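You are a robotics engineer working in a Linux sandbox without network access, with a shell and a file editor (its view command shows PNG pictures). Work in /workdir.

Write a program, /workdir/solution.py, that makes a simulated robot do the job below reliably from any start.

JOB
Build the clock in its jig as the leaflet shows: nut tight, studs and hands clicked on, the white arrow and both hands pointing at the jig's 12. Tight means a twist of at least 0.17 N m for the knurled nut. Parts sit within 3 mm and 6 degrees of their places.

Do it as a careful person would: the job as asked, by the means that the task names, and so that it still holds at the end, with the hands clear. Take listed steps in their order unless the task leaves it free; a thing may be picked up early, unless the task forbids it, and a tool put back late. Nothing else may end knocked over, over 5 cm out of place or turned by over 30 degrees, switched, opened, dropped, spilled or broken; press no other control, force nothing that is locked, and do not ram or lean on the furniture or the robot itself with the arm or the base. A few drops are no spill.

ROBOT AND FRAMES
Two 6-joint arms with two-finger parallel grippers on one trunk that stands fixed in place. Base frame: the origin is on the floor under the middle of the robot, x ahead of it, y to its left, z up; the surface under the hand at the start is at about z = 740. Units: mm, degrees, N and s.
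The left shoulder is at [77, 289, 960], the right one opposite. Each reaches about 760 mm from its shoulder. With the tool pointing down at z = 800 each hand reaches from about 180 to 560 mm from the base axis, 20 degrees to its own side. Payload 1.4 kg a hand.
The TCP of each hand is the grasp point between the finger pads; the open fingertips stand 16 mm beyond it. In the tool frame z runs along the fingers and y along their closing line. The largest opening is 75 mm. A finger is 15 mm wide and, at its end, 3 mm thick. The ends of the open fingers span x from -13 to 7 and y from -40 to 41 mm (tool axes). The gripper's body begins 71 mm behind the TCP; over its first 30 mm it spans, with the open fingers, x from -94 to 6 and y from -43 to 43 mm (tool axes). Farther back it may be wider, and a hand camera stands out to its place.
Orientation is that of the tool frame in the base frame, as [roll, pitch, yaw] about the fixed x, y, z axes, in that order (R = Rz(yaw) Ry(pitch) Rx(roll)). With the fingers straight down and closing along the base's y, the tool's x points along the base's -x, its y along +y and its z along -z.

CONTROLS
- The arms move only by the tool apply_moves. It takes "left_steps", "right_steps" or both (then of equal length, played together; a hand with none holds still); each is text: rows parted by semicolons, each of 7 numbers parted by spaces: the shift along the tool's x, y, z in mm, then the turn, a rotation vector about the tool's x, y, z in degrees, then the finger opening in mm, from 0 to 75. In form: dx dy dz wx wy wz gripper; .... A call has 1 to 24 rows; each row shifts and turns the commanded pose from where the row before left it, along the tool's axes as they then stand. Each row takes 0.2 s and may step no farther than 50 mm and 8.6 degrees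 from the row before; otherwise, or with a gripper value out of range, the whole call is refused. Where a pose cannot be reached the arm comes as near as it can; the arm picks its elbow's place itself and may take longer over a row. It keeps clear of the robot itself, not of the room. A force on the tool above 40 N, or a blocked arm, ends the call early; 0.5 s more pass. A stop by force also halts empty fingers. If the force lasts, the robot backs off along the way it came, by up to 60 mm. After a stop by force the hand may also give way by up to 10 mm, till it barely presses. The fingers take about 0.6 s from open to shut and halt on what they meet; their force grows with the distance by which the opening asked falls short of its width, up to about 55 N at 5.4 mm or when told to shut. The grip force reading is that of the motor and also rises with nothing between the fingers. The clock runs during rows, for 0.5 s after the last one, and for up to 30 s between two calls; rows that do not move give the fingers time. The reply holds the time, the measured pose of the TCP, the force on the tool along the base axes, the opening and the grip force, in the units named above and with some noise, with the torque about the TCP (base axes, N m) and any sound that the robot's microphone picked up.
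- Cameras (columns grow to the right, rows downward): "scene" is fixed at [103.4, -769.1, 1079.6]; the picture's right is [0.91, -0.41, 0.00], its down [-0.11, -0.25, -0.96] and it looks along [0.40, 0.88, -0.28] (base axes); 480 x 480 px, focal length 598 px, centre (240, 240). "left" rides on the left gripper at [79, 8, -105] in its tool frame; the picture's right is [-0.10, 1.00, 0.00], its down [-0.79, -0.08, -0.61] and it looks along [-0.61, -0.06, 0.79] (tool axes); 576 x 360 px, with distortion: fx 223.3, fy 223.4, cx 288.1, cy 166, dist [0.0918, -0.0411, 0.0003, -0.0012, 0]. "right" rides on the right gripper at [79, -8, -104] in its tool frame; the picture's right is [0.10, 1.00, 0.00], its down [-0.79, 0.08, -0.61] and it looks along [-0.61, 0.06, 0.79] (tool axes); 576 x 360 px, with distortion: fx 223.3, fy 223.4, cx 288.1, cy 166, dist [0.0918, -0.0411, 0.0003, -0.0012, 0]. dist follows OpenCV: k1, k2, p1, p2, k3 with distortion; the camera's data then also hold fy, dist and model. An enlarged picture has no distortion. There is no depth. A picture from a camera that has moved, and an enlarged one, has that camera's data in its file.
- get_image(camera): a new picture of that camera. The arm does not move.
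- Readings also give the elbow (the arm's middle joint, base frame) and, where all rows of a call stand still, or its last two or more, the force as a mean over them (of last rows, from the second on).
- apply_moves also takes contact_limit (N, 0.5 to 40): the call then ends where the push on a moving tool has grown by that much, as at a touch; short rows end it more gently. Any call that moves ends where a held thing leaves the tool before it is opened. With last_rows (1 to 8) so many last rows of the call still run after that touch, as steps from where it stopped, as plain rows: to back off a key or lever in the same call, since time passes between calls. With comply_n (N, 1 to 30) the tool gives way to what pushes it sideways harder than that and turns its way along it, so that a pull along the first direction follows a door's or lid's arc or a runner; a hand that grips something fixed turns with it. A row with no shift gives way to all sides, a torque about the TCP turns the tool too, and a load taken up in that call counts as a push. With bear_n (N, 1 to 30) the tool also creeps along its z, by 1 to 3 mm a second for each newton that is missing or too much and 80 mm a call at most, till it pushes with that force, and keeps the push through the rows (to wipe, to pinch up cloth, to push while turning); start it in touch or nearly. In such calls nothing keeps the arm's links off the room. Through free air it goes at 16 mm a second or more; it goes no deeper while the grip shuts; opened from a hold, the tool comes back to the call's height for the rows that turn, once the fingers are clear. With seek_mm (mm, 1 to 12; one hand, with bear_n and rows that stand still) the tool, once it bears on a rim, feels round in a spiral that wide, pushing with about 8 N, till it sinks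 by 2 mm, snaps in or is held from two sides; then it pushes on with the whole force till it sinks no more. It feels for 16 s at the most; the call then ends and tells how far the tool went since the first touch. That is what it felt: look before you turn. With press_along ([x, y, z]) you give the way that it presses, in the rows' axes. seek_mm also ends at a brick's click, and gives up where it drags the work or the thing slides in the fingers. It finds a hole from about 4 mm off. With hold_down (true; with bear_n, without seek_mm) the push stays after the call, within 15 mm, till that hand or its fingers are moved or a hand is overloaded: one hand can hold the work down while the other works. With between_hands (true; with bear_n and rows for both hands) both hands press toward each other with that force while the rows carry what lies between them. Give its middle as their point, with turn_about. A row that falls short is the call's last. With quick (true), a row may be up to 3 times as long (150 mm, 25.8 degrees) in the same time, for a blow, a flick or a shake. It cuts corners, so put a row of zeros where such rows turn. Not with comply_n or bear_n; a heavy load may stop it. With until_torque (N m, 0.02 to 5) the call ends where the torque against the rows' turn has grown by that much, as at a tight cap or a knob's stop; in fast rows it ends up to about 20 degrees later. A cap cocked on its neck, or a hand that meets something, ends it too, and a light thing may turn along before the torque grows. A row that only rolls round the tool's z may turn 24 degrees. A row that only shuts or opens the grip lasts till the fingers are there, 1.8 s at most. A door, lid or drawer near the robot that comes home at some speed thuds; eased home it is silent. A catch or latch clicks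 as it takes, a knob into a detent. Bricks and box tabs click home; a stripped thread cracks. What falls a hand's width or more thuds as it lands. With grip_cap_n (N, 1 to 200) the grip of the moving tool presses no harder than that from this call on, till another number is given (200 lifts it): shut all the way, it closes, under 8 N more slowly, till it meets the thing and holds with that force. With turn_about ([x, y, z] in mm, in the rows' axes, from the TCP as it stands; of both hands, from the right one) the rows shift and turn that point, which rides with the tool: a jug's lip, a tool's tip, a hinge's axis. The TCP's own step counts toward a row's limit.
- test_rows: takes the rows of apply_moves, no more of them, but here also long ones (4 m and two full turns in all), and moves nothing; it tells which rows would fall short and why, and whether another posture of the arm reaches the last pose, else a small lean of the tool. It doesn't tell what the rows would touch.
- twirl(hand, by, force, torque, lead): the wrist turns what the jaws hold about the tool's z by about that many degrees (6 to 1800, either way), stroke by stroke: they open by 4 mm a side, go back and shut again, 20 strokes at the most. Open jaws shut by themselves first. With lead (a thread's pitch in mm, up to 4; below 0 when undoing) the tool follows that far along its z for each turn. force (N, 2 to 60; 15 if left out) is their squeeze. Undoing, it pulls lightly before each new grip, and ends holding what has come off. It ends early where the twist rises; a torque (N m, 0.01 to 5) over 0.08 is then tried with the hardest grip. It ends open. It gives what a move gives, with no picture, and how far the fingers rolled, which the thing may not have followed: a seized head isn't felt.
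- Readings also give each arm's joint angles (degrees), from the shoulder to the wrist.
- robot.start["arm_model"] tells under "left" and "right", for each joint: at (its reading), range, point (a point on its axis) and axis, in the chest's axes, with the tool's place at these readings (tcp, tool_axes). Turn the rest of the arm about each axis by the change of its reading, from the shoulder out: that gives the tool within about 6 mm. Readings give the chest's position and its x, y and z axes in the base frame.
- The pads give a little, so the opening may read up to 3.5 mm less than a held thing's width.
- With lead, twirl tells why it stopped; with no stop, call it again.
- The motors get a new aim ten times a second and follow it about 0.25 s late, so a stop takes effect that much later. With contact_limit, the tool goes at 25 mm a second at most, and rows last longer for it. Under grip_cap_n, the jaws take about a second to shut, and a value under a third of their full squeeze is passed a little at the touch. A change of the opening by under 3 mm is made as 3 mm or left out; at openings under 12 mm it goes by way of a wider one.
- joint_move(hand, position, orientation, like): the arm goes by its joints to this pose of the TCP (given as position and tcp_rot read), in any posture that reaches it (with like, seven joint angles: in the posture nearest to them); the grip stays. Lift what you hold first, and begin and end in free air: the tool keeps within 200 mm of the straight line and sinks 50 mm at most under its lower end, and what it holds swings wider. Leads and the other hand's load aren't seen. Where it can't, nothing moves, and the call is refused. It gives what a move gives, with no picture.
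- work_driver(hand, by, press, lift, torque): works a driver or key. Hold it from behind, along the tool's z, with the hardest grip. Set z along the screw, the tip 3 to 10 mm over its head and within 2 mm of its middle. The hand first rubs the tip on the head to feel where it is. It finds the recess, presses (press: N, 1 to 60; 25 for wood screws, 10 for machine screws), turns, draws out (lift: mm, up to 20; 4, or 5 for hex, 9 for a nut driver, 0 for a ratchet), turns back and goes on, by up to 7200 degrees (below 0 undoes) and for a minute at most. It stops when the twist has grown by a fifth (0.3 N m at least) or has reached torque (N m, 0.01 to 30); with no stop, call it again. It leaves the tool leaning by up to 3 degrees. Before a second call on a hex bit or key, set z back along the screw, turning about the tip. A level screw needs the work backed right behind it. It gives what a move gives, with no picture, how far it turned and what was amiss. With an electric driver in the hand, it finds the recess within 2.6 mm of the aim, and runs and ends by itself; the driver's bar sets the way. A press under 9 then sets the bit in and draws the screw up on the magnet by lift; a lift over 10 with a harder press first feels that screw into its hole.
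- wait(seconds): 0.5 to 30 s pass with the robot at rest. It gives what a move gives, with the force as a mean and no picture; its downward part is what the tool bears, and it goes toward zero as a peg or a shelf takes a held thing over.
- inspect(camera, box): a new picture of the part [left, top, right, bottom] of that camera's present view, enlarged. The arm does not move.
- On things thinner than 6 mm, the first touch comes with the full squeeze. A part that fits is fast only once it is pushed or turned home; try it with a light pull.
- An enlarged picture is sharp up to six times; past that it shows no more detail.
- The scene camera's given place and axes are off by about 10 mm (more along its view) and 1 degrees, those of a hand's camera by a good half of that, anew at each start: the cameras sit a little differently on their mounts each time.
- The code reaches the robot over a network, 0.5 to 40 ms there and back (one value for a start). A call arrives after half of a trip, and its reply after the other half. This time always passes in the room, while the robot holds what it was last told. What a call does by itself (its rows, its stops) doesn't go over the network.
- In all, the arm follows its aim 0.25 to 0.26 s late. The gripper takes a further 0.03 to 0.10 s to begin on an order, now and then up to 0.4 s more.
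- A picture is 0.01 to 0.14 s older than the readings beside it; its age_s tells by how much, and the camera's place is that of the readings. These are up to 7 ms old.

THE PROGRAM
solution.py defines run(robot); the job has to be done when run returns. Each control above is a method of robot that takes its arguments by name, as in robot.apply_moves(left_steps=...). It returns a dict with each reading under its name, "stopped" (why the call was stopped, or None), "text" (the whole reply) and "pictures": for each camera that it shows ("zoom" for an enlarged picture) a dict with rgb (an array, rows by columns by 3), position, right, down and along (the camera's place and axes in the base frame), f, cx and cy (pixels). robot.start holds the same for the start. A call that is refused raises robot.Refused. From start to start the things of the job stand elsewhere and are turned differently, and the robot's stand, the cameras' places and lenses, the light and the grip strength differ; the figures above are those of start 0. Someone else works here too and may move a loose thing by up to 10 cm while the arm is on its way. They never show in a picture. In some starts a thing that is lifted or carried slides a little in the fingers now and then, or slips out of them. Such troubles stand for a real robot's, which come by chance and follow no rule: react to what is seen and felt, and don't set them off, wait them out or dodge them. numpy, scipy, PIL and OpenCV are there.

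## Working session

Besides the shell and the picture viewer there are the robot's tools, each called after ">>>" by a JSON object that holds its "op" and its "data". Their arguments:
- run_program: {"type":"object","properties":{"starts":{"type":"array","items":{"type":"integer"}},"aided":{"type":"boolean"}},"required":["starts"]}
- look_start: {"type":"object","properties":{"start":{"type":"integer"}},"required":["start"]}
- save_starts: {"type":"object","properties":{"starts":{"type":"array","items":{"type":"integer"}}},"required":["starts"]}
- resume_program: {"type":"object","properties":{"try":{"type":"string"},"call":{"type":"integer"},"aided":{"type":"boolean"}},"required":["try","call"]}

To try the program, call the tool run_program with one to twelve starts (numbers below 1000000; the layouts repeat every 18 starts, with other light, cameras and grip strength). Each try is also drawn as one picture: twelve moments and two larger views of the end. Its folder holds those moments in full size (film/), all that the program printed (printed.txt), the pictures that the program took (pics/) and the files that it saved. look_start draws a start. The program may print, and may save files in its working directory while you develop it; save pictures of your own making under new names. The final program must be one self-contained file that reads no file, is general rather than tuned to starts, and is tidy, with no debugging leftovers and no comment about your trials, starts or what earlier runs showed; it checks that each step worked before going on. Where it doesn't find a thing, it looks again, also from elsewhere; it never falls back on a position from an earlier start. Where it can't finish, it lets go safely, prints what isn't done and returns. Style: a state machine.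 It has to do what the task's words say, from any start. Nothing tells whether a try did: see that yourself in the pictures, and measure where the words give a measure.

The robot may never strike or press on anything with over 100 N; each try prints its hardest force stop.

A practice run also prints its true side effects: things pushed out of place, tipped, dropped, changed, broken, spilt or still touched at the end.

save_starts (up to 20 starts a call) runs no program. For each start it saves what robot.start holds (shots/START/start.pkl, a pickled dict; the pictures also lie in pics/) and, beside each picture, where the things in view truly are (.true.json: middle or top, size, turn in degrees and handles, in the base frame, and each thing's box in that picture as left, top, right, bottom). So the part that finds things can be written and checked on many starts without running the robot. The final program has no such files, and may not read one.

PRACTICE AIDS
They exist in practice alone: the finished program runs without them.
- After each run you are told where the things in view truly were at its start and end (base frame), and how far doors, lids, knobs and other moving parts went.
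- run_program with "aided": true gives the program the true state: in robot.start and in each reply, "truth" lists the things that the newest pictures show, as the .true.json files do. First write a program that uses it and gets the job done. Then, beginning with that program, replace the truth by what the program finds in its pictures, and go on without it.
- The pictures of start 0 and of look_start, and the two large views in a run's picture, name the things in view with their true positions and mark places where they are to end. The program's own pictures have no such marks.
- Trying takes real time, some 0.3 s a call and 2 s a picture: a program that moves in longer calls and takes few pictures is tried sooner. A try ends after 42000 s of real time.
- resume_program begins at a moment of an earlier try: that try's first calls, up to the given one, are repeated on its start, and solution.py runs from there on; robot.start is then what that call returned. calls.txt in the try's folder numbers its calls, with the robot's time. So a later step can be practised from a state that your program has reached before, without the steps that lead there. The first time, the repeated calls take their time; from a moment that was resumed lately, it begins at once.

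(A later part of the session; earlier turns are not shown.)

```bash
cd /workdir && cat src/arm.py src/grip.py
```

```text
# ---------------------------------------------------------------- arms

JOINT_RANGE = np.array([[-140, -80, 30, -86, -86, -116], [140, 112, 170, 86, 86, 116]], float)
SPARE = np.array([1.5, 1.5, 6, 1.5, 1.5, 1.5])               # beyond that range, for corrections
STIFFNESS = np.radians([80, 80, 80, 15, 10, 10])            # N m for each degree off the aim
FRICTION = np.array([0.3, 1.1, 0.8, 0.75, 0.5, 0.5])        # degrees by which a joint trails its aim
DITHER = np.array([0.9, 2.4, 2.2, 2.6, 2.0, 1.8])           # a swing that frees each joint
FLEX = np.array([0, 0.04, 0.08, 0.3, 0.6, 0])               # degrees of sag for each N m
PLAY = np.array([0, 0, 0, 0.12, 0.07, 0])
STRIDE = np.array([6, 6, 6, 6, 6, 7.5])                     # degrees in a row, on the way
TUCKED = np.array([12, 92, 70, 0])                          # the middle joints of an arm that is drawn in
SHOULDER = np.eye(6)[1]
TOOL = shift(44, 0, 166.3)
# How far a reading may be off: joint offsets, the camera's mount, the shift and lean of the foot.
ERROR_SPREAD = np.array([1, 1, 1, 3, 3, 3, 5, 5, 5, 0.6, 0.6, 0.6, 8, 8, 8, 0.6, 1])


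def links(joints):
    """The frames of the six joints and of the tool, from the arm's foot."""
    a, b, c, d, e, f = joints
    steps = [rz(a), shift(20) @ ry(b), shift(z=264) @ ry(c), shift(-60, 0, 245) @ ry(d),
             shift(z=74) @ rx(e), rz(f), TOOL]
    return np.array(list(itertools.accumulate(steps, np.matmul)))


def joint_axes(frames):
    return frames[range(6), :3, [2, 1, 1, 1, 0, 2]]


def joints_for(tools, least_elbow=15):
    """The joints that bring the tool to each of these poses, or as near as the stretched arm gets."""
    x, y, z = np.moveaxis(tools[..., :3, 3] - tools[..., :3, :3] @ at(TOOL), -1, 0)
    swing = np.arctan2(y, x)
    first, second, third = np.moveaxis(tools[..., :3, :3], (-2, -1), (0, 1))
    out, across = np.cos(swing) * first + np.sin(swing) * second, np.cos(swing) * second - np.sin(swing) * first
    pitch = np.arctan2(out[2], third[2]) % (2 * np.pi)
    flange = np.cos(pitch) * out - np.sin(pitch) * third
    ahead, above = np.hypot(x, y) - 20 - 74 * np.sin(pitch), z - 74 * np.cos(pitch)
    upper, fore, crook = 264, np.hypot(60, 245), np.arctan2(60, 245)
    bend = np.arccos(np.clip((ahead ** 2 + above ** 2 - upper ** 2 - fore ** 2) / (2 * upper * fore), -1, 1))
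    bend = np.maximum(bend, np.radians(least_elbow) - crook)
    shoulder = np.arctan2(ahead, above) - np.arctan2(fore * np.sin(bend), upper + fore * np.cos(bend))
    return np.degrees(np.stack([swing, shoulder, bend + crook, pitch - shoulder - bend - crook,
                                -np.arcsin(np.clip(across[2], -1, 1)), np.arctan2(-flange[1], flange[0])], axis=-1))


def sag(joints):
    """How far the arm's own weight bends each joint beyond its motor."""
    frames = links(joints)
    places = frames[:, :3, 3]
    masses = np.array([0, 1.4, 1.0, 0.45, 1.1, 0])[:, None]
    middles = (places[:-1] + places[1:]) / 2
    middles[3:5] = places[3:5] + [[50], [70]] * frames[3:5, :3, 2]
    beyond = np.cumsum(np.c_[masses * middles, masses][::-1], axis=0)[::-1]
    levers, axes = beyond[:, :3] - beyond[:, 3:] * places[:6], joint_axes(frames)
    torques = 9.81e-3 * (levers[:, 0] * axes[:, 1] - levers[:, 1] * axes[:, 0])
    return FLEX * torques + PLAY * np.tanh(torques / 0.05)


def room(joints):
    """Degrees left to the nearest end of a joint."""
    return np.minimum(joints - JOINT_RANGE[0], JOINT_RANGE[1] - joints).min(axis=-1)


class Arm:
    """One arm: its readings, the aim of its motors, and the errors found in its readings."""

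    def __init__(self, robot, side):
        self.robot, self.side = robot, side
        self.outward = 1 if side == 'left' else -1
        self.foot = shift(60, 300 * self.outward, 960)
        self.errors, self.load, self.snaps = np.zeros(len(ERROR_SPREAD)), None, 0
        self.take(robot.start)
        self.aim, self.opening, self.bias, self.gain = self.joints, OPEN, np.zeros(6), 0.7
        self.lens = robot.start['pictures'][side]
        self.mount = inverse(self.as_read(self.joints)) @ camera_pose(self.lens)
        self.offsets = 0.01 * np.eye(6, 7)

    def take(self, reply):
        pose = shift(*reply[self.side + '_position'])
        pose[:3, :3] = Rotation.from_euler('xyz', reply[self.side + '_tcp_rot'], degrees=True).as_matrix()
        self.joints = joints_for(inverse(self.foot) @ pose)
        self.gap = reply[self.side + '_finger_gap']
        self.force = np.array(reply.get(self.side + '_mean force', reply[self.side + '_wrist_force']))
        self.torque = np.array(reply[self.side + '_wrist_torque'])
        self.listen(reply)

    def heed(self, picture):
        """Takes the pose from a picture, less its steady offset against the readings (by least squares)."""
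        tool = camera_pose(picture) @ inverse(self.mount)
        terms = np.c_[tool[:3, :3], np.eye(3)]
        self.offsets += terms.T @ np.c_[terms, at(self.as_read(self.joints)) - at(tool)]
        offset = terms @ np.linalg.solve(self.offsets[:, :6], self.offsets[:, 6])
        self.joints = joints_for(inverse(self.foot) @ shift(*offset) @ tool)

    def listen(self, reply):
        """Counts the parts that are heard to snap in, less those that pop out again."""
        self.snaps += reply.get('text', '').count('snap') - reply.get('text', '').count('pop')
        return reply

    def as_read(self, joints):
        return self.foot @ links(joints)[-1]

    def true_foot(self):
        return self.foot @ from_step([*self.errors[12:], 0])

    def true_mount(self):
        return self.mount @ from_step(self.errors[6:12])

    def pose(self, joints=None):
        """Where the tool truly is at these readings."""
        joints = self.joints if joints is None else joints
        return self.true_foot() @ links(joints + self.errors[:6] + sag(joints))[-1]

    def camera(self, joints=None):
        return self.pose(joints) @ self.true_mount()

    def solve_roughly(self, poses):
        elbow = JOINT_RANGE[0, 2] - SPARE[2] + self.errors[2]
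        return joints_for(inverse(self.true_foot()) @ poses, elbow) - self.errors[:6]

    def solve(self, pose):
        """The readings at which the tool truly has this pose."""
        joints = self.solve_roughly(pose)
        return joints - sag(joints)

    def look(self, point=None, width=None, masked=True):
        """A picture of about that many mm round the point; without a point, the whole view."""
        size = np.array(self.lens['rgb'].shape[1::-1], float)
        middle = half = size / 2
        if point is not None:
            local = apply(inverse(self.camera()), point)
            flat = local[:2] / max(local[2], 10)
            square = min(flat @ flat, 1.5)
            flat *= 1 + self.lens['dist'][0] * square + self.lens['dist'][1] * square ** 2
            half = size / 2 * np.clip(self.lens['f'] * width / max(local[2], 10) / size[1], 1 / 6, 1)
            middle = np.clip(self.lens['f'] * flat + [self.lens['cx'], self.lens['cy']], half, size - half)
        box = [round(float(edge)) for edge in (*(middle - half), *(middle + half))]
        picture = self.listen(self.robot.inspect(camera=self.side, box=box))['pictures']['zoom']
        self.heed(picture)
        view = View(self, picture)
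        if masked:
            view.cover(gripper(round(self.gap)), view.tool, 2 + view.focal / 300)
        return view

    def rows(self, path):
        """The rows that take the aim through these joints."""
        rows, start = [], self.aim
        for end in path:
            for count in itertools.count(1 + int(np.abs(end - start).max() / 8)):
                poses = [self.as_read(joints) for joints in np.linspace(start, end, count + 1)]
                steps = np.array([to_step(inverse(a) @ b) for a, b in zip(poses, poses[1:])])
                if (np.linalg.norm(steps.reshape(-1, 2, 3), axis=2) < [40, 8]).all():
                    break
            rows += [' '.join(f'{value:.4f}' for value in (*step, self.opening)) for step in steps]
            start = end
        return rows

    def send(self, path, **options):
        path = np.clip(path, JOINT_RANGE[0] - SPARE, JOINT_RANGE[1] + SPARE)
        rows = self.rows(path)
        for first in range(0, len(rows), 24):
            steps = {self.side + '_steps': '; '.join(rows[first:first + 24])}
            reply = self.robot.apply_moves(**steps, **options)
            self.take(reply)
            if reply['stopped'] or 'out of reach' in reply['text']:
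                self.anchor()
                raise Trouble(f"the {self.side} arm was stopped: {reply['stopped'] or 'out of reach'}")
        self.aim = np.array(path[-1])

    def anchor(self):
        """Sets the aim of the motors to where the arm is, so that it is known again."""
        self.aim = self.joints
        pose = self.as_read(self.aim)
        angles = Rotation.from_matrix(pose[:3, :3]).as_euler('xyz', degrees=True)
        try:
            self.take(self.robot.joint_move(hand=self.side, position=at(pose).tolist(), orientation=angles.tolist()))
        except self.robot.Refused:
            pass

    def jacobian(self, joints):
        """The shift of the fingertips for each degree of each joint."""
        frames = links(joints + self.errors[:6])
        return np.radians(np.cross(joint_axes(frames), apply(frames[-1], [0, 0, 16]) - frames[:6, :3, 3]))

    def lean(self, joints, force):
        """How far the aim must lie beyond the joints for the fingertips to push with this force."""
        return np.degrees(self.jacobian(joints)) @ force / 1000 / STIFFNESS

    def swing(self, joints):
        """A swing of all joints beyond their friction that hardly moves the fingertips."""
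        signs = np.array([(1, *rest) for rest in itertools.product(BOTH, repeat=5)])
        shifts = signs * (DITHER - FRICTION) @ self.jacobian(joints)
        return DITHER * signs[np.linalg.norm(shifts, axis=1).argmin()]

    def set_opening(self, opening, **options):
        self.opening = float(np.clip(opening, 0, OPEN))
        self.send([self.aim] * 3, **options)

    def relax(self):
        """Stops pushing."""
        self.send([self.joints + self.bias])

    def way(self, pose, floor, tuck):
        """A path to the pose that keeps the gripper above the floor and draws the arm in by a share."""
        goal = self.solve(pose)
        path = []
        for share in np.linspace(0, 1, 2 + int(np.abs((goal - self.aim) / STRIDE).max() + 6 * tuck)):
            joints = self.aim + share * (goal - self.aim)
            joints[1:5] += tuck * np.sin(np.pi * share) * (TUCKED - joints[1:5])
            between = self.pose(joints)
            short = floor - lowest(between, gripper(OPEN).corners)
            path.append(self.solve(raised(between, short)) if short > 0 else joints)
        return path + [goal]

    def travel(self, path):
        self.send(path + path[-1:])
        self.anchor()
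        self.bias, self.gain = np.zeros(6), 0.7

    def glide(self, pose, step=10):
        """Goes along a straight line, by that many mm a row."""
        start = self.pose(self.aim - self.bias)
        whole = to_step(inverse(start) @ pose)
        shares = np.linspace(0, 1, 2 + int(np.linalg.norm(whole) / step))[1:]
        self.send([self.solve(start @ from_step(share * whole)) + self.bias for share in shares])

    def learn(self, pose):
        """Takes a share of this miss into the bias; the share shrinks as the misses average out."""
        miss = self.solve(pose) - self.joints
        self.bias = self.bias + self.gain * miss / max(1, np.abs(miss).max() / 2.5)
        self.gain = max(0.3, self.gain / (1 + self.gain))

    def settle(self, pose, force=(0, 0, 0), swings=9):
        """Goes straight to a near pose in fading swings, which leave each joint amid its friction."""
        start, goal = self.aim, self.solve(pose) + self.bias
        swing = self.swing(goal)
        goal = goal + self.lean(goal, force)
        lead = int(np.linalg.norm(to_step(inverse(self.as_read(start)) @ self.as_read(goal))) / 6)
        self.send([start + (goal - start) * min(1, (i + lead + 1) / (lead + 1))
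                   + swing * (-1) ** i * min(1, 1 - i / swings) for i in range(-lead, swings + 1)])

    def reach(self, pose, level=1.0, upright=1.5, tries=4):
        """Settles at the pose till the readings agree with it within these distances."""
        for _ in range(tries):
            self.settle(pose)
            self.learn(pose)
            miss = apply(self.pose(), TIP[0]) - apply(pose, TIP[0])
            if np.hypot(*miss[:2]) < level and abs(miss[2]) < upright:
                break

    def arc_over(self, pose, height):
        """The pose that high over this one from which the shoulder alone lowers the tool into it."""
        joints = self.solve(pose)
        return self.pose(joints + SHOULDER * height / self.jacobian(joints)[1, 2])

    def lower(self, height):
        """Sinks to that height, or onto what is in the way, while all joints but the shoulder stick."""
        turn = (height - self.pose()[2, 3]) / self.jacobian(self.joints)[1, 2]
        turn += (self.joints + self.bias + FRICTION - self.aim)[1]
        self.send([self.aim + SHOULDER * part for part in np.linspace(0, turn, 2 + int(abs(turn) / 0.5))[1:]])

    def stir(self, pose, down, side, turns=3):
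        """Pushes down at the pose while a fading push goes round and round it."""
        goal = self.solve(pose) + self.bias
        swing, count = self.swing(goal), 7 * turns
        self.send([goal + self.lean(goal, apply(rz(360 / 7 * i), [side * (1 - (i / count) ** 2), 0, -down]))
                   + 0.6 * swing * (-1) ** i * (i < count) for i in range(count + 1)])


# ---------------------------------------------------------------- taking and leaving a part

class Lost(Trouble):
    """The part is no longer between the fingers."""


class Grip:
    """One arm's hold on one part, from picking it up to letting it go."""

    def __init__(self, cell, part, grasp):
        self.cell, self.arm, self.part, self.kind = cell, grasp.arm, part, part.kind
        self.planned = self.taken = self.held = inverse(grasp.pose) @ grasp.rest.pose
        self.askew, self.snaps, self.place = abs(self.planned[1, 2]) > 0.1, self.arm.snaps, None

    def snapped(self):
        return self.arm.snaps > self.snaps

    def look(self, guess, radius, spread, slide, yaws=(0,)):
        axes = guess @ rz(bearing((inverse(guess) @ self.arm.pose())[:, 1]) - 90)
        view = self.cell.look(self.arm, self.kind.shape, guess, radius + 6, self.part)
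        return locate(view, self.kind.shape, [guess @ rz(yaw) for yaw in yaws], radius, spread, 3, slide, axes)

    def holding(self):
        return -4 - 4 * self.askew < self.arm.gap - self.kind.width < 2 + 6 * self.askew

    def watch(self, radius=6):
        """Sees how the part sits between the fingers."""
        if not self.holding():
            raise Lost(f'the {self.kind.name} is not between the fingers')
        guess = self.arm.pose() @ (self.taken if radius > 3 else self.held)
        yaws = (0, -5, 5, -10, 10, -15, 15) if self.kind.pointed else (0,)
        match = self.look(guess, radius, [2, 0.4, 2, 0.5, 3, 8 if self.kind.pointed else 0.1], self.arm.camera(), yaws)
        if match.score > 0.4 and match.seen > 0.15:
            self.held = inverse(self.arm.pose()) @ match.pose
        self.part.pose = self.arm.pose() @ self.held

    def follow(self, pose, radius):
        """Sees where the part lies now, and shifts the pose of the tool along with it."""
        match = self.look(self.part.pose, radius, [radius / 2, radius / 2, 1, 0.3, 0.3, 1], SAME)
        if match.seen < 0.3:
            return pose
        if match.score < 0.4 or match.weakest < 0.15:
            raise Trouble(f'the {self.kind.name} has moved')
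        moved = shift(*at(match.pose) - at(self.part.pose))
        self.part.pose = moved @ self.part.pose
        return moved @ pose

    def pick(self):
        arm, part, kind = self.arm, self.part, self.kind
        pose = part.pose @ inverse(self.planned)
        to_floor = abs(lowest(pose, TIP) - lowest(part.pose, kind.shape.corners)) < 1
        arm.set_opening(kind.opening)
        self.cell.go(arm, raised(pose, HOVER))
        arm.reach(raised(pose, 22), tries=1)
        pose = self.follow(pose, 8)
        for _ in range(3):
            arm.reach(arm.arc_over(pose, 6 * to_floor), 1.5, 3 if to_floor else 1.5, 3)
            before, pose = pose, self.follow(pose, 4)
            if np.linalg.norm(at(pose) - at(before)) < 2:
                break
        if to_floor:
            arm.lower(pose[2, 3] - 3)
        arm.set_opening(0, grip_cap_n=kind.squeeze)
        if not self.holding():
            raise Lost(f'the fingers missed the {kind.name}')
        self.held = self.taken = shift(*(at(inverse(arm.pose()) @ part.pose) - at(self.planned)) * [1, 0, 1]) @ self.planned
        arm.load = part
        arm.glide(raised(pose, HOVER), 7)

    def placing(self, grasp, place):
        """The tool's pose that puts the part, as it is now held, to this place: upright if the arm allows."""
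        for share in (1, 0.75) if self.kind.pointed and grasp.rest.base else (1, 0.6, 0.3, 0):
            pose = grasp.pose @ from_step(share * to_step(self.planned @ inverse(self.held)))
            pose = shift(*apply(place, self.kind.foot) - apply(pose @ self.held, self.kind.foot)) @ pose
            sunk = lowest(place, self.kind.body) - min(lowest(pose @ self.held, self.kind.body), lowest(pose, TIP))
            pose = raised(pose, 0 if grasp.rest.base else sunk)
            if share == 0 or all(self.cell.free(self.arm, raised(pose, height), self.arm.gap, 0)
                                 for height in (2.5, self.kind.entry + 12)):
                return pose
        raise Trouble(f'the {self.kind.name} has turned too far between the fingers')

    def lay(self, grasp):
        """Sets the part down on a flat top."""
        self.cell.go(self.arm, raised(grasp.pose, HOVER))
        self.watch()
        pose = self.placing(grasp, grasp.rest.pose)
        self.arm.reach(self.arm.arc_over(pose, 8), 2, 3, 2)
        self.arm.lower(pose[2, 3] - 2)

    def work_in(self, goal):
        """Wiggles the part down as far as it goes; returns how far it is left above its seat."""
        arm, before = self.arm, np.inf
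        height = arm.pose()[2, 3] - goal[2, 3]
        while height < before - 2.5:
            before = height
            arm.settle(raised(goal, max(height - 8, -3)), swings=6)
            if arm.pose()[2, 3] - goal[2, 3] > max(before - 2.5, self.kind.home - 1.5):
                arm.stir(raised(goal, before - 1), 3, 3)
            height = arm.pose()[2, 3] - goal[2, 3]
            if height < self.kind.home:
                return 0
        return height

    def seen_against(self, base):
        """The held part's pose as seen against the place that it was aimed at."""
        self.watch(2)
        return inverse(self.cell.refit(self.arm, base) @ self.place) @ self.part.pose

    def feel_in(self, goal, base):
        """Stirs a part that has landed near its hole or pin; tells whether it is then seen to be on."""
        arm, kind = self.arm, self.kind
        stirs, side, near = (1, 2.5, 5) if kind in STUDS else (4, 1.2, 2.3)
        for left in range(stirs, -1, -1):
            seen = self.seen_against(base)
            off = np.hypot(*apply(seen, kind.foot)[:2])
            if self.snapped() or off < min(4.5, 2 * (kind.home - seen[2, 3])):
                return self.snapped() or not kind.pointed or abs(yaw_of(seen)) < 2.5
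            if off > near or not left:
                return False
            arm.stir(raised(goal, max(arm.pose()[2, 3] - goal[2, 3], 3)), 2.7, side)

    def play(self, face):
        """How far the tip of the shaft is seen to lean off the middle of the face."""
        guess = face @ shift(z=PLATE_TOP - POST_TOP - 1)
        view = self.cell.look(self.arm, SPINDLE, guess, 0, self.cell.jig.mounted[0])
        match = locate(view, SPINDLE, [guess], 2.5, [1, 1, 0.5, 0.1, 0.1, 0.1])
        return shift(*at(inverse(guess) @ match.pose)[:2]) if match.score > 0.5 and match.seen > 0.15 else SAME

    def land(self, grasp, goal, place):
        """Takes aim from above the last goal and lowers the part onto its place; returns the new goal."""
        arm, kind, lead = self.arm, self.kind, 4 * self.kind.slides
        arm.reach(raised(goal, kind.entry + 11 + 3 * (kind in HANDS)), tries=1)
        self.watch()
        frame = self.cell.refit(arm, grasp.rest.base)
        self.place = self.play(frame) @ place if kind in HANDS else place
        goal = self.placing(grasp, frame @ self.place)
        arm.reach(arm.arc_over(raised(goal, kind.entry - lead), 7 + lead), 0.8, 3, 2)
        arm.lower(goal[2, 3] + kind.entry - (3 if kind is MOVEMENTS else 5 if kind in HANDS else 7))
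        return goal

    def take_off(self, goal):
        pose = self.arm.pose()
        self.arm.glide(raised(pose, max(goal[2, 3] + self.kind.entry - pose[2, 3], 0) + 8), 5)

    def touch_off(self, grasp, goal, place):
        """Stands a stud on its peg beside the hole; returns the hole's place as the camera would judge it."""
        base = grasp.rest.base
        goal = self.land(grasp, goal, shift(*-7 * unit(at(place)[:2])) @ place)
        excess = np.clip(self.seen_against(base)[2, 3] + self.kind.foot[2], -6, 6)
        ray = unit(at(self.part.pose) - at(self.arm.camera())) @ base.pose[:3, :3]
        doubt = ray * ray[2] + 0.2 * UP
        self.take_off(goal)
        return shift(*doubt * excess / doubt[2]) @ place

    def insert(self, grasp):
        """Brings the part into its hole or onto the shaft, by eye and then by feel."""
        kind, base = self.kind, grasp.rest.base
        goal, place = grasp.pose, inverse(base.pose) @ grasp.rest.pose
        self.cell.go(self.arm, raised(goal, kind.entry + 25))
        doubtful = self.part.balked or goal[2, 0] > 0.4     # the camera looks along the peg
        for attempt in range(9):
            if kind in STUDS and attempt == (0 if doubtful else 3):
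                place = self.touch_off(grasp, goal, place)
            goal = self.land(grasp, goal, place)
            if self.feel_in(goal, base) if kind.snaps else self.work_in(goal) <= (kind.entry - 5) * kind.slides:
                return goal
            self.take_off(goal)
        raise Trouble(f'the {kind.name} does not find its place on the {base.name}')

    def press(self, goal, most):
        """Pushes ever harder till the part is heard to snap."""
        for force in range(7, most + 1, 4):
            if not self.snapped():
                self.arm.settle(goal, (0, 0, -force), 3)
        self.arm.glide(goal)

    def release(self):
        arm = self.arm
        arm.relax()
        if arm.load:
            self.part.pose, arm.load = arm.pose() @ self.held, None
        arm.set_opening(self.kind.opening)

    def let_go(self):
        self.release()
        self.arm.glide(raised(self.arm.pose(), HOVER), 7)

    def press_again(self, base, hold):
        """Takes hold of a part that is in place on the base but was not heard to snap, and presses it home."""
        goal = self.cell.refit(self.arm, base) @ hold
        self.arm.reach(raised(goal, 2))
        self.arm.set_opening(0, grip_cap_n=self.kind.squeeze)
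        if self.holding():
            self.press(goal, 31)
        self.let_go()

    def unhook(self, goal):
        """Lifts a ring that hangs on the shoulder of the thread and lets it slide down anew."""
        arm, shoulder = self.arm, raised(goal, self.kind.entry + THREAD_TOP - PIN_TOP)
        arm.reach(raised(shoulder, -5))
        arm.set_opening(0, grip_cap_n=self.kind.squeeze)
        found = self.holding()
        if found:
            arm.settle(raised(shoulder, 6))
        self.let_go()
        return found


class Fitter:
    """Brings loose parts to their seats, one grasp at a time, and looks at the outcome of each."""

    def __init__(self, cell):
        self.cell, self.finder, self.planner = cell, Finder(cell), Planner(cell)

    def loose(self, kind):
        return [part for part in self.finder.parts(kind) if not part.seated]

    def look_for(self, kind, near, most=30):
        count = len(self.loose(kind))
        self.finder.search([kind], near, lambda: len(self.loose(kind)) > count, most)

    def misfit(self, arm, part, base, place):
        """How the part lies against its place on the base, as a step; None if it is not seen there."""
        guess = self.cell.refit(arm, base) @ place
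        view = self.cell.look(arm, part.shape, guess, 12, part)
        play = 1.5 if part.kind.pointed else 0.1
        match = best_of(fit(view, part.shape, raised(guess, height) @ rz(yaw), [play, play, 2, play, play, 4])
                        for height in (0, 2, -2, 4) for yaw in ((0, -5, 5) if part.kind.pointed else (0,)))
        return to_step(inverse(guess) @ match.pose) if match.score > 0.4 else None

    def seat(self, grip, leave):
        """Puts the held part into its seat, lets go, and looks whether it is home."""
        arm, part, kind, base = grip.arm, grip.part, grip.kind, leave.rest.base
        place, hold = inverse(base.pose) @ leave.rest.pose, inverse(base.pose) @ leave.pose
        goal = grip.insert(leave)
        if kind.snaps:
            grip.press(goal, 23)
        grip.let_go()
        for attempt in range(3 if kind.snaps else 7):
            step = self.misfit(arm, part, base, place)
            if grip.snapped() if kind.snaps and attempt < 2 else kind.is_home(step):
                part.pose, part.seated = base.pose @ place, True
                return base.mounted.append(part)
            if kind.snaps and step is not None and attempt < 2:
                grip.press_again(base, hold)
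            elif not (kind.slides and grip.unhook(goal)):
                break
        part.balked = True

    def press_home(self, part, base):
        """Presses once more on a part that is in its seat."""
        for grasp in self.planner.route(part, [Rest(part.pose, base)])[-1:]:
            grasp.arm.opening = part.kind.opening
            self.cell.go(grasp.arm, raised(grasp.pose, HOVER))
            Grip(self.cell, part, grasp).press_again(base, inverse(base.pose) @ grasp.pose)

    def transfer(self, part, take, leave):
        """One grasp: takes the part from where it lies and leaves it at the next rest."""
        grip = Grip(self.cell, part, take)
        try:
            grip.pick()
            if leave.rest.base is None:
                grip.lay(leave)
            elif leave.rest.base is self.cell.tray:
                grip.insert(leave)
            else:
                return self.seat(grip, leave)
        except Trouble as trouble:
            print(f'Trying again: {trouble}.')
            self.planner.mishaps.append(leave.pose if take.arm.load else take.pose)
            if take.arm.load and grip.holding():
                take.arm.glide(raised(take.arm.pose(), HOVER), 7)
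                grip.lay(take)
            if isinstance(trouble, Displaced):
                raise
        grip.let_go()

    def choose(self, kind, near):
        """The most promising loose part of this kind."""
        if not self.loose(kind):
            self.look_for(kind, near)
        if not self.loose(kind):
            raise Trouble(f'no loose {kind.name} is to be seen')
        return max(self.loose(kind), key=lambda part: part.score - lean_of(part.pose) / 300)

    def next_grasp(self, part, goals):
        """Plans the next grasp, and looks closely whether the part lies as the plan takes it to."""
        for _ in range(3):
            route, expected = self.planner.route(part, goals), part.pose
            if not self.finder.examine(route[0].arm if route else self.cell.nearer(part.middle()), part):
                return []
            if alike(part.kind, part.pose, expected):
                break
        return self.planner.route(part, goals)[:2]

    def install(self, kind, base, places):
        """Seats one part of this kind at one of the places on the base, and returns it."""
        part = self.choose(kind, at(self.cell.tray.pose))
        for _ in range(14):
            grasps = self.next_grasp(part, [Rest(base.pose @ place, base) for place in places])
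            if grasps:
                self.transfer(part, *grasps)
                if part.seated:
                    return part
            else:
                part.score -= 0.5
                self.look_for(kind, part.middle(), 0 if part in self.cell.things else 3)
                part = self.choose(kind, part.middle())
        raise Trouble(f'no grasp brings a {kind.name} to its place')


def alike(kind, pose, other):
    """Whether two sightings of a part agree on how it lies."""
    return np.abs(pose - other)[:3, [0, 2] if kind.pointed else [2]].max() < 0.3
```

```bash
cd /workdir && cat src/cell.py src/parts.py
```

```text
# ---------------------------------------------------------------- the table and what stands on it

CARRY = TABLE + 105         # above everything that stands on the table

Landmark = collections.namedtuple('Landmark', 'shape height yaws')
LANDMARKS = {
    'tray': Landmark(TRAY, 0, range(-28, 29, 4)),
    'jig': Landmark(JIG, 0, range(0, 360, 6)),
    'face': Landmark(FACE, STAND_TOP, range(0, 30, 5)),
    'stand': Landmark(STAND, 0, range(-90, 90, 4)),
    'leaflet': Landmark(LEAFLET, 0, range(-24, 25, 3)),
}


class Displaced(Trouble):
    """A big thing is not where it was last seen."""


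class Thing:
    """Something on the table, where it was last seen, and what is mounted on it."""

    def __init__(self, name, shape, pose):
        self.name, self.shape, self.pose, self.mounted = name, shape, pose, []

    def move(self, pose):
        for thing in self.mounted:
            thing.move(pose @ inverse(self.pose) @ thing.pose)
        self.pose = pose

    def distance(self, points):
        return self.shape.distance(apply(inverse(self.pose), points))

    def studs(self):
        return [thing for thing in self.mounted if thing.shape in (QUARTER_STUD, HOUR_STUD)]

    def figure(self):
        """Its shape together with the studs on it, as they hide its holes."""
        studs = [(round(stud.shape.corners[0, 0]), *at(inverse(self.pose) @ stud.pose)[:2].round(1))
                 for stud in self.studs()]
        return studded_face(*studs) if studs else self.shape


class Cell:
    """Both arms and the things between which they move."""

    def __init__(self, robot):
        self.left, self.right = self.arms = [Arm(robot, side) for side in ('left', 'right')]
        self.calibration = Calibration(self.arms)
        self.things = []
        self.tray = self.jig = self.face = self.stand = self.leaflet = None

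    def nearer(self, point):
        return self.left if point[1] > 20 else self.right

    def support(self, points):
        """The height of the top on which a loose part would lie at each point."""
        heights = np.full(len(points), TABLE)
        for thing in (self.tray, self.jig, self.face, self.stand):
            local = apply(inverse(thing.pose), points)
            for solid in thing.shape.solids:
                local[:, 2] = top = solid.corners[-1, 2]
                heights = np.maximum(heights, (solid.distance(local) < 0.01) * (thing.pose[2, 3] + top))
        return heights

    def clearance(self, shape, pose, but=()):
        """The least distance between this shape and anything else."""
        points = apply(pose, shape.cloud)
        least = points[:, 2].min() - TABLE
        for thing in self.things:
            near = np.linalg.norm(points - apply(thing.pose, thing.shape.middle), axis=1) < thing.shape.radius + 30
            if near.any() and thing not in but:
                inside = shape.distance(apply(inverse(pose) @ thing.pose, thing.shape.cloud)).min()
                least = min(least, min(inside, thing.distance(points[near]).min()) - 15 * (thing is self.leaflet))
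        return least

    def clear(self, arm, joints, gap, margin, but=()):
        """Whether the arm at these joints has that much room round the gripper."""
        hand = gripper(round(gap))
        own = np.vstack([apply(arm.as_read(joints), hand.cloud), apply(arm.foot @ links(joints)[3], WRIST.cloud)])
        return (TRUNK.distance(own).min() > 10
                and self.clearance(hand, arm.pose(joints), [*but, arm.load]) >= margin
                and self.clearance(WRIST, arm.true_foot() @ links(joints + arm.errors[:6])[3]) >= 12)

    def free(self, arm, pose, gap, margin, but=()):
        joints = arm.solve(pose)
        return room(joints) >= 0 and self.clear(arm, joints, gap, margin, but)

    def take_to(self, arm, pose, floor=CARRY):
        for tuck in (0, 0.3, 0.6, 1):
            path = arm.way(pose, floor, tuck)
            if all(self.clear(arm, joints, arm.gap, 8) for joints in path[1:-2]):
                break
        arm.travel(path)

    def park(self, arm):
        rest = shift(230, 470 * arm.outward, 990) @ pointing(45 * arm.outward, 0)
        if np.linalg.norm(at(arm.pose()) - at(rest)) > 60:
            self.take_to(arm, rest, CARRY + 20)

    def go(self, arm, pose, floor=CARRY):
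        """Takes this arm to the pose, once the other one is out of its way."""
        self.park(self.right if arm is self.left else self.left)
        self.take_to(arm, pose, floor)

    def viewpoint(self, arm, point, distance, turn=0, tilt=0, roll=0):
        """A pose in which the camera faces the point, as nearly as it can from the given side."""
        straight = bearing(point - at(arm.foot))
        changes = itertools.product(range(-120, 121, 15), range(-30, 51, 5), range(0, 241, 40))
        for more_turn, more_tilt, farther in sorted(changes, key=lambda c: abs(c[0]) / 2 + abs(c[1]) + c[2] / 4):
            axes = pointing(straight + turn + more_turn, tilt + more_tilt) @ rx(roll)
            pose = shift(*point) @ axes @ shift(*(np.array([0.4, 0, -0.92]) * (distance + farther) - at(arm.mount)))
            if pose[2, 3] > CARRY and room(arm.solve_roughly(pose)) > 0 and self.free(arm, pose, OPEN, 20):
                return pose
        raise Trouble(f'the {arm.side} camera has no view of {np.round(point)}')

    def face_toward(self, arm, point, *side):
        arm.opening = OPEN
        self.go(arm, self.viewpoint(arm, point, *side))

    def look(self, arm, shape, pose, margin, but=None):
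        """A picture of this shape's place that knows which other things stand in front of it."""
        view = arm.look(apply(pose, shape.middle), 2 * (shape.radius + margin))
        others = [thing for thing in self.things if not but or thing not in (but, *but.studs())]
        for thing in others + [Thing('trunk', TRUNK, SAME)]:
            local = inverse(thing.pose)
            points, eye = apply(local @ pose, shape.cloud), apply(local, at(view.eye))
            view.screens += [(solid, thing.pose) for solid in thing.shape.solids if solid.hides(points, eye, 0.6).any()]
        return view

    def refit(self, arm, thing, radius=8, yaws=(0,)):
        """Where a big thing stands as this arm sees it now, which cancels what is left of its errors."""
        view = self.look(arm, thing.shape, thing.pose, radius - 0.1 * thing.shape.radius, thing)
        match = locate(view, thing.figure(), [thing.pose @ rz(yaw) for yaw in yaws], radius, [4, 4, 3, 1, 1, 2], 2)
        if match.score < 0.42 or match.seen < 0.2:
            raise Displaced(f'the {thing.name} is not where it was')
        thing.move(level(match.pose, thing.pose[2, 3]))
        return match.pose


# ---------------------------------------------------------------- survey

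def sight_fingers(cell, arm):
    """Finds how the camera sits on its mount from a picture of the open fingers."""
    arm.opening = OPEN
    for x, y in ((330, 330), (380, 150), (300, 430)):
        cell.go(arm, shift(x, y * arm.outward, CARRY + 50) @ pointing(0, 0))
        view = arm.look(apply(arm.pose(), [7, 0, 0]), 85, masked=False)
        guesses = [shift(*view.eye[:3, 2] * depth) @ view.tool for depth in range(-21, 22, 3)]
        match = locate(view, OPEN_FINGERS, guesses, 20, ERROR_SPREAD[6:12], slide=view.eye)
        if match.score > 0.62:
            return cell.calibration.add(view, None, match)
    raise Trouble(f'the {arm.side} camera does not make out its fingers')


def discover(cell, arm, name, near, but=None):
    """Looks over the table, from one place after another, till the landmark shows."""
    shape, height, yaws = LANDMARKS[name]
    wide = shape in (LEAFLET, STAND)
    spread = [20, 20, 3, 0.5, 0.5, 5] if wide else [20, 20, 15, 4, 4, 5]
    for x, y, turn in ((0, 0, 0), (-60, -130, 20), (-60, 130, -20), (90, 0, 50), (0, -300, 0), (0, 300, 0)):
        spot = shift(near[0] + x, near[1] + y, TABLE + height)
        cell.face_toward(arm, at(spot), 430, turn, 20 * (shape is LEAFLET))
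        view = cell.look(arm, shape, spot, 1000, but)
        match = locate(view, shape, [spot @ rz(yaw) for yaw in yaws], 200, spread, 10)
        view = cell.look(arm, shape, match.pose, 10, but)
        match = best_of(fit(view, shape, match.pose @ rz(yaw), spread, (12, 10, 8, 6, 4, 3, 2, 2))
                        for yaw in range(0, 360, 90 if shape is JIG else 360))
        if match.score > (0.45 if shape is LEAFLET else 0.55) and match.seen > (0.28 if wide or but else 0.6):
            return view, match
    raise Trouble(f'the {name} is nowhere to be seen')


def add_landmark(cell, arm, name, near):
    view, match = discover(cell, arm, name, near)
    thing = Thing(name, LANDMARKS[name].shape, level(match.pose, TABLE + LANDMARKS[name].height))
    cell.things.append(thing)
    if thing.shape not in (LEAFLET, STAND):
        cell.calibration.add(view, thing, match)
    return thing


def sight(cell, arm, thing, *sides):
    """More pictures of a landmark, to calibrate the arm by; each side is distance, turn, tilt and roll."""
    for side in sides:
        middle = apply(thing.pose, thing.shape.middle / 2)
        cell.face_toward(arm, middle, *side)
        view = arm.look(middle, 250)
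        match = locate(view, thing.shape, [thing.pose @ rz(yaw) for yaw in (0, -4, -2, 2, 4)], 45, [10, 10, 10, 3, 3, 3])
        match = fit(view, thing.shape, match.pose, [10, 10, 10, 3, 3, 3])
        if match.score > 0.55 and match.seen > 0.5:
            cell.calibration.add(view, thing, match)


def survey(cell):
    """Finds the landmarks, working outward from the jig, and calibrates both arms on them."""
    left, right = cell.arms
    cell.things, cell.calibration = [], Calibration(cell.arms)
    for arm in cell.arms:
        arm.anchor()
    sight_fingers(cell, left)
    cell.jig = add_landmark(cell, left, 'jig', at(left.foot) + [440, -110, 0])
    sight(cell, left, cell.jig, (330, 40, 10))
    cell.face = add_landmark(cell, left, 'face', at(cell.jig.pose) + [-40, 320, 0])
    cell.leaflet = add_landmark(cell, left, 'leaflet', at(cell.jig.pose) + [200, 0, 0])
    sight(cell, left, cell.face, (230, 80, 0, 10), (280, -30, -15, -10), (220, -70, 25))
    cell.stand = add_landmark(cell, left, 'stand', at(cell.face.pose))
    sight(cell, left, cell.jig, (230, -90, 5, 10), (220, -20, 30, -10), (300, 10, -15), (230, 90, 15))
    cell.tray = add_landmark(cell, left, 'tray', at(cell.jig.pose) + [-100, -280, 0])
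    sight(cell, left, cell.tray, (240, 60, 10), (240, -50, 20))
    sight_fingers(cell, right)
    view, match = discover(cell, right, 'tray', at(cell.tray.pose), cell.tray)
    cell.calibration.add(view, cell.tray, match)
    sight(cell, right, cell.tray, (300, 50, 10), (230, 100, 5, 10), (260, 20, -20, -10), (220, -30, 25), (230, -95, 10))
    sight(cell, right, cell.jig, (260, -40, 20), (260, 40, 20))
    for arm in cell.arms:
        if cell.calibration.agreeing(arm) < 6:
            raise Trouble(f'the pictures of the {arm.side} camera do not agree')


# ---------------------------------------------------------------- loose parts

@dataclasses.dataclass(eq=False)
class Kind:
    name: str
    shape: Shape
    colour: tuple           # in Lab
    width: float            # between the fingers
    low: float              # height of the fingertips above its underside
    squeeze: float
    entry: float            # how far above its seat it first meets the hole or the shaft
    home: float             # how far above its seat it is surely in
    proud: float            # how far above its seat it may be left
    count: int = 1
    leans: tuple = (0,)     # the ways in which it can lie
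    pointed: bool = False   # it has a 12 of its own
    snaps: bool = False

    @property
    def body(self):
        return self.shape.solids[0].corners

    @property
    def middle(self):
        return (self.body.min(axis=0) + self.body.max(axis=0)) / 2

    @property
    def foot(self):
        return self.shape.corners[:, 2].min() * UP

    @property
    def slides(self):
        """Whether it slides down the shaft by itself."""
        return not (self.snaps or self.pointed)

    @property
    def opening(self):
        return self.width + 14

    def stances(self):
        """Its poses on a flat top, with the middle of its body over the origin."""
        poses = [rz(yaw) @ ry(lean) @ shift(*-self.middle) for lean in self.leans
                 for yaw in range(0, 360, 8 if self.pointed else 20 if lean % 180 else 360)]
        return [raised(pose, -lowest(pose, self.shape.corners)) for pose in poses]

    def stance(self, pose):
        """The yaw and the lean of a part, taken as one of its ways of lying if that is near."""
        lean = min(self.leans, key=lambda lean: abs(lean - lean_of(pose)))
        if abs(lean - lean_of(pose)) > 12 and not self.pointed:
            lean = 5 * round(lean_of(pose) / 5)
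        return bearing(pose[:, 2]) if lean % 180 else bearing(pose[:, 1]) - 90, lean

    def lying(self, pose, yaw, lean):
        """The pose with this yaw and lean that keeps the middle of the body where it is."""
        return shift(*apply(pose, self.middle)) @ rz(yaw) @ ry(lean) @ shift(*-self.middle)

    def merit(self, match):
        return match.evidence * match.score * (0.75 if self.stance(match.pose)[1] % 90 else 1)

    def is_home(self, step):
        return step is not None and step[2] < self.proud and np.hypot(*step[3:5]) < 3.5

    def has_colour(self, tint, leeway=1.0):
        chroma, wanted = np.hypot(*tint[1:]), np.hypot(*self.colour[1:])
        if wanted < 20:
            return chroma < 17 * leeway and abs(tint[0] - self.colour[0]) < 50 * leeway
        return chroma > 0.45 * wanted / leeway and abs(bearing(tint[1:]) - bearing(self.colour[1:])) < 22 * leeway


WHITE, BRASS = (100, 0, 2), (80, 0, 54)
MOVEMENTS = Kind('movement', MOVEMENT, (15, 0, -2), 8, 23, 50, NEST_TOP - PLATE_TOP, 4.5, 3, pointed=True)
GASKETS = Kind('gasket', GASKET, (50, 0, -8), 26.5, -3, 18, 40, 16, 3)
WASHERS = Kind('washer', WASHER, BRASS, 24, -3.5, 20, 30, 8, 3)
NUTS = Kind('nut', NUT, WHITE, 21.5, 2.5, 40, 22, 3, 6.5, leans=(0, 90))
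QUARTER_STUDS = Kind('quarter stud', QUARTER_STUD, BRASS, 16, 3, 40, PEG, 3.5, 0.7, 4, (0, 40, 90, 180), snaps=True)
HOUR_STUDS = Kind('hour stud', HOUR_STUD, WHITE, 12, 3, 40, PEG, 3.5, 0.7, 8, (0, 50, 90, 180), snaps=True)
HOUR_HANDS = Kind('hour hand', HOUR_HAND, (68, 30, 46), 15, 3, 40, 16, 5, 0.7, pointed=True, snaps=True)
MINUTE_HANDS = Kind('minute hand', MINUTE_HAND, (92, -22, 68), 15, 3, 40, 7, 4.5, 0.7, pointed=True, snaps=True)
STUDS, HANDS = (QUARTER_STUDS, HOUR_STUDS), (HOUR_HANDS, MINUTE_HANDS)
KINDS = (MOVEMENTS, *HANDS, GASKETS, WASHERS, NUTS, *STUDS)


class Part(Thing):
    def __init__(self, kind, match):
        super().__init__(kind.name, kind.shape, match.pose)
        self.kind, self.score = kind, match.score
        self.seated = self.balked = False

    def middle(self):
        return apply(self.pose, self.kind.middle)


class Finder:
    """Finds the loose parts, and tells how each one lies."""

    def __init__(self, cell):
        self.cell = cell
        self.sides = collections.deque([(0, -10), (50, 5), (-50, 5)])

    def parts(self, kind):
        return [thing for thing in self.cell.things if thing.shape is kind.shape]

    def guesses(self, kind, spot):
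        cell = self.cell
        poses = [shift(*spot[:2], cell.support([spot])[0]) @ stance for stance in kind.stances()]
        holes = [cell.tray.pose @ hole for hole in RACK_HOLES] + [cell.face.pose @ hole for hole in FACE_HOLES]
        for hole in holes:
            if kind in STUDS and apart(at(hole), spot) < 9:
                poses[0] = shift(*spot[:2], hole[2, 3])
        return poses

    def recognise(self, arm, kind, spot, radius, part=None):
        """The best fit of a part of this kind near the spot, if it is good enough."""
        guesses = ([part.pose] if part else []) + self.guesses(kind, spot)
        view = self.cell.look(arm, kind.shape, guesses[0], radius + 8 + 30 * kind.pointed, part)
        spread = [4, 4, 5, 8, 8, 6] if kind is MOVEMENTS else [4, 4, 1, 0.3, 0.3, 6]
        step = max(1.1, radius / 13)
        starts = scan(view, kind.shape, guesses, radius, step, 5, SAME)
        for guess in (*guesses[:2], guesses[-1]):
            starts += scan(view, kind.shape, [guess], radius, step, 1, SAME)
        match = max((fit(view, kind.shape, start, spread) for start in starts + guesses[:1]), key=kind.merit)
        if kind is not MOVEMENTS and 0.3 < match.score < 0.75:
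            match = max(match, *self.slanted(view, kind, match.pose), key=kind.merit)
        if kind is MOVEMENTS:
            pose = fit(view, kind.shape, match.pose, spread, (20, 15, 10, 7, 5, 3)).pose
            match = fit(view, kind.shape, view.facing(pose, LETTERING, 90, SPINDLE)[0], spread)
        return match if self.credible(view, kind, match, 0.4 if part else 0.7) else None

    @staticmethod
    def slanted(view, kind, pose):
        """Fits near this pose at any slant, as the part may be propped up on something."""
        leans = [] if kind.pointed else range(20, min(max(kind.leans) + 50, 180), 20)
        guesses = [pose] + [kind.lying(pose, yaw, lean) for lean in leans for yaw in range(0, 360, 20)]
        for start in [pose] + scan(view, kind.shape, guesses, 4, 0.8, 4, SAME):
            free = fit(view, kind.shape, start, [4, 4, 2, 25, 25, 10], (10, 10, 7, 7, 5, 3)).pose
            yield fit(view, kind.shape, kind.lying(free, *kind.stance(free)), [4, 4, 1, 0.3, 0.3, 6])

    @staticmethod
    def credible(view, kind, match, seen):
        odd = 0.12 * (kind.stance(match.pose)[1] % 90 > 0)
        return (match.score > (0.57 if kind.pointed else 0.47) + odd and match.weakest > 0.28 + odd and match.seen > seen
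                and kind.has_colour(view.tint(apply(match.pose, kind.body))))

    def vacant(self, point, margin):
        return all(thing.distance([point])[0] > (margin if isinstance(thing, Part) else -1)
                   for thing in self.cell.things)

    def examine(self, arm, part):
        """Looks closely where the part was last seen, steeply if it lay on its side; forgets it if it is gone."""
        for turn, tilt in ((0, -10 if part.kind.stance(part.pose)[1] % 180 else 10), (50 * arm.outward, 15)):
            self.cell.face_toward(arm, part.middle(), 210, turn + self.sides[0][0] / 2, tilt)
            if match := self.recognise(arm, part.kind, part.middle(), 18, part):
                part.pose = match.pose
                break
        if not match or sum(apart(other.middle(), part.middle()) < 8 for other in self.parts(part.kind)) > 1:
            self.cell.things.remove(part)
        return part in self.cell.things

    def comb(self, arm, point, kinds):
        """Takes a closer look at each spot round the point that has the colour of a missing part."""
        view = arm.look(point, 250)
        view.cover(LEAFLET, self.cell.leaflet.pose, 8)
        for kind in kinds:
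            size, height = np.ptp(kind.body[:, 0]) / 2, kind.middle[2] + 3
            for pixel in view.blobs(kind.colour, (size + 2) * view.scale(point))[:16]:
                ray = np.array([view.ground(pixel, TABLE + height + rise) for rise in range(50, -1, -1)])
                spot = ray[np.argmax(self.cell.support(ray) > ray[:, 2] - height - 0.5)]
                if (len(self.parts(kind)) < kind.count + 2 * (kind in STUDS) and self.vacant(spot, 4)
                        and spot[0] > 130 and kind.has_colour(view.tint(spot + circle(0.7 * size, 0)), 1.15)):
                    match = self.recognise(arm, kind, spot, 4 + 0.7 * kind.shape.radius)
                    if match and self.vacant(Part(kind, match).middle(), 3):
                        self.cell.things.append(Part(kind, match))

    def search(self, kinds, near, enough, most=30):
        """Combs the table patch by patch, outward from the given point, till there are enough parts."""
        cell, (turn, tilt) = self.cell, self.sides[0]
        self.sides.rotate()
        patches = [apply(cell.tray.pose, [x, y, 0]) for x in (-45, 160) for y in range(-180, 800, 200)]
        patches += [apply(cell.tray.pose, [310, y, 0]) for y in (-180, 20)]
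        patches = [[*near[:2], TABLE]] + [patch for patch in patches if apart(patch, near) > 50]
        for point in np.array(sorted(patches, key=lambda patch: apart(patch, near))[:most]):
            if not enough():
                arm = cell.nearer(point)
                cell.face_toward(arm, point, 330, turn - bearing(point - at(arm.foot)) / 2, tilt)
                self.comb(arm, point, kinds)
```

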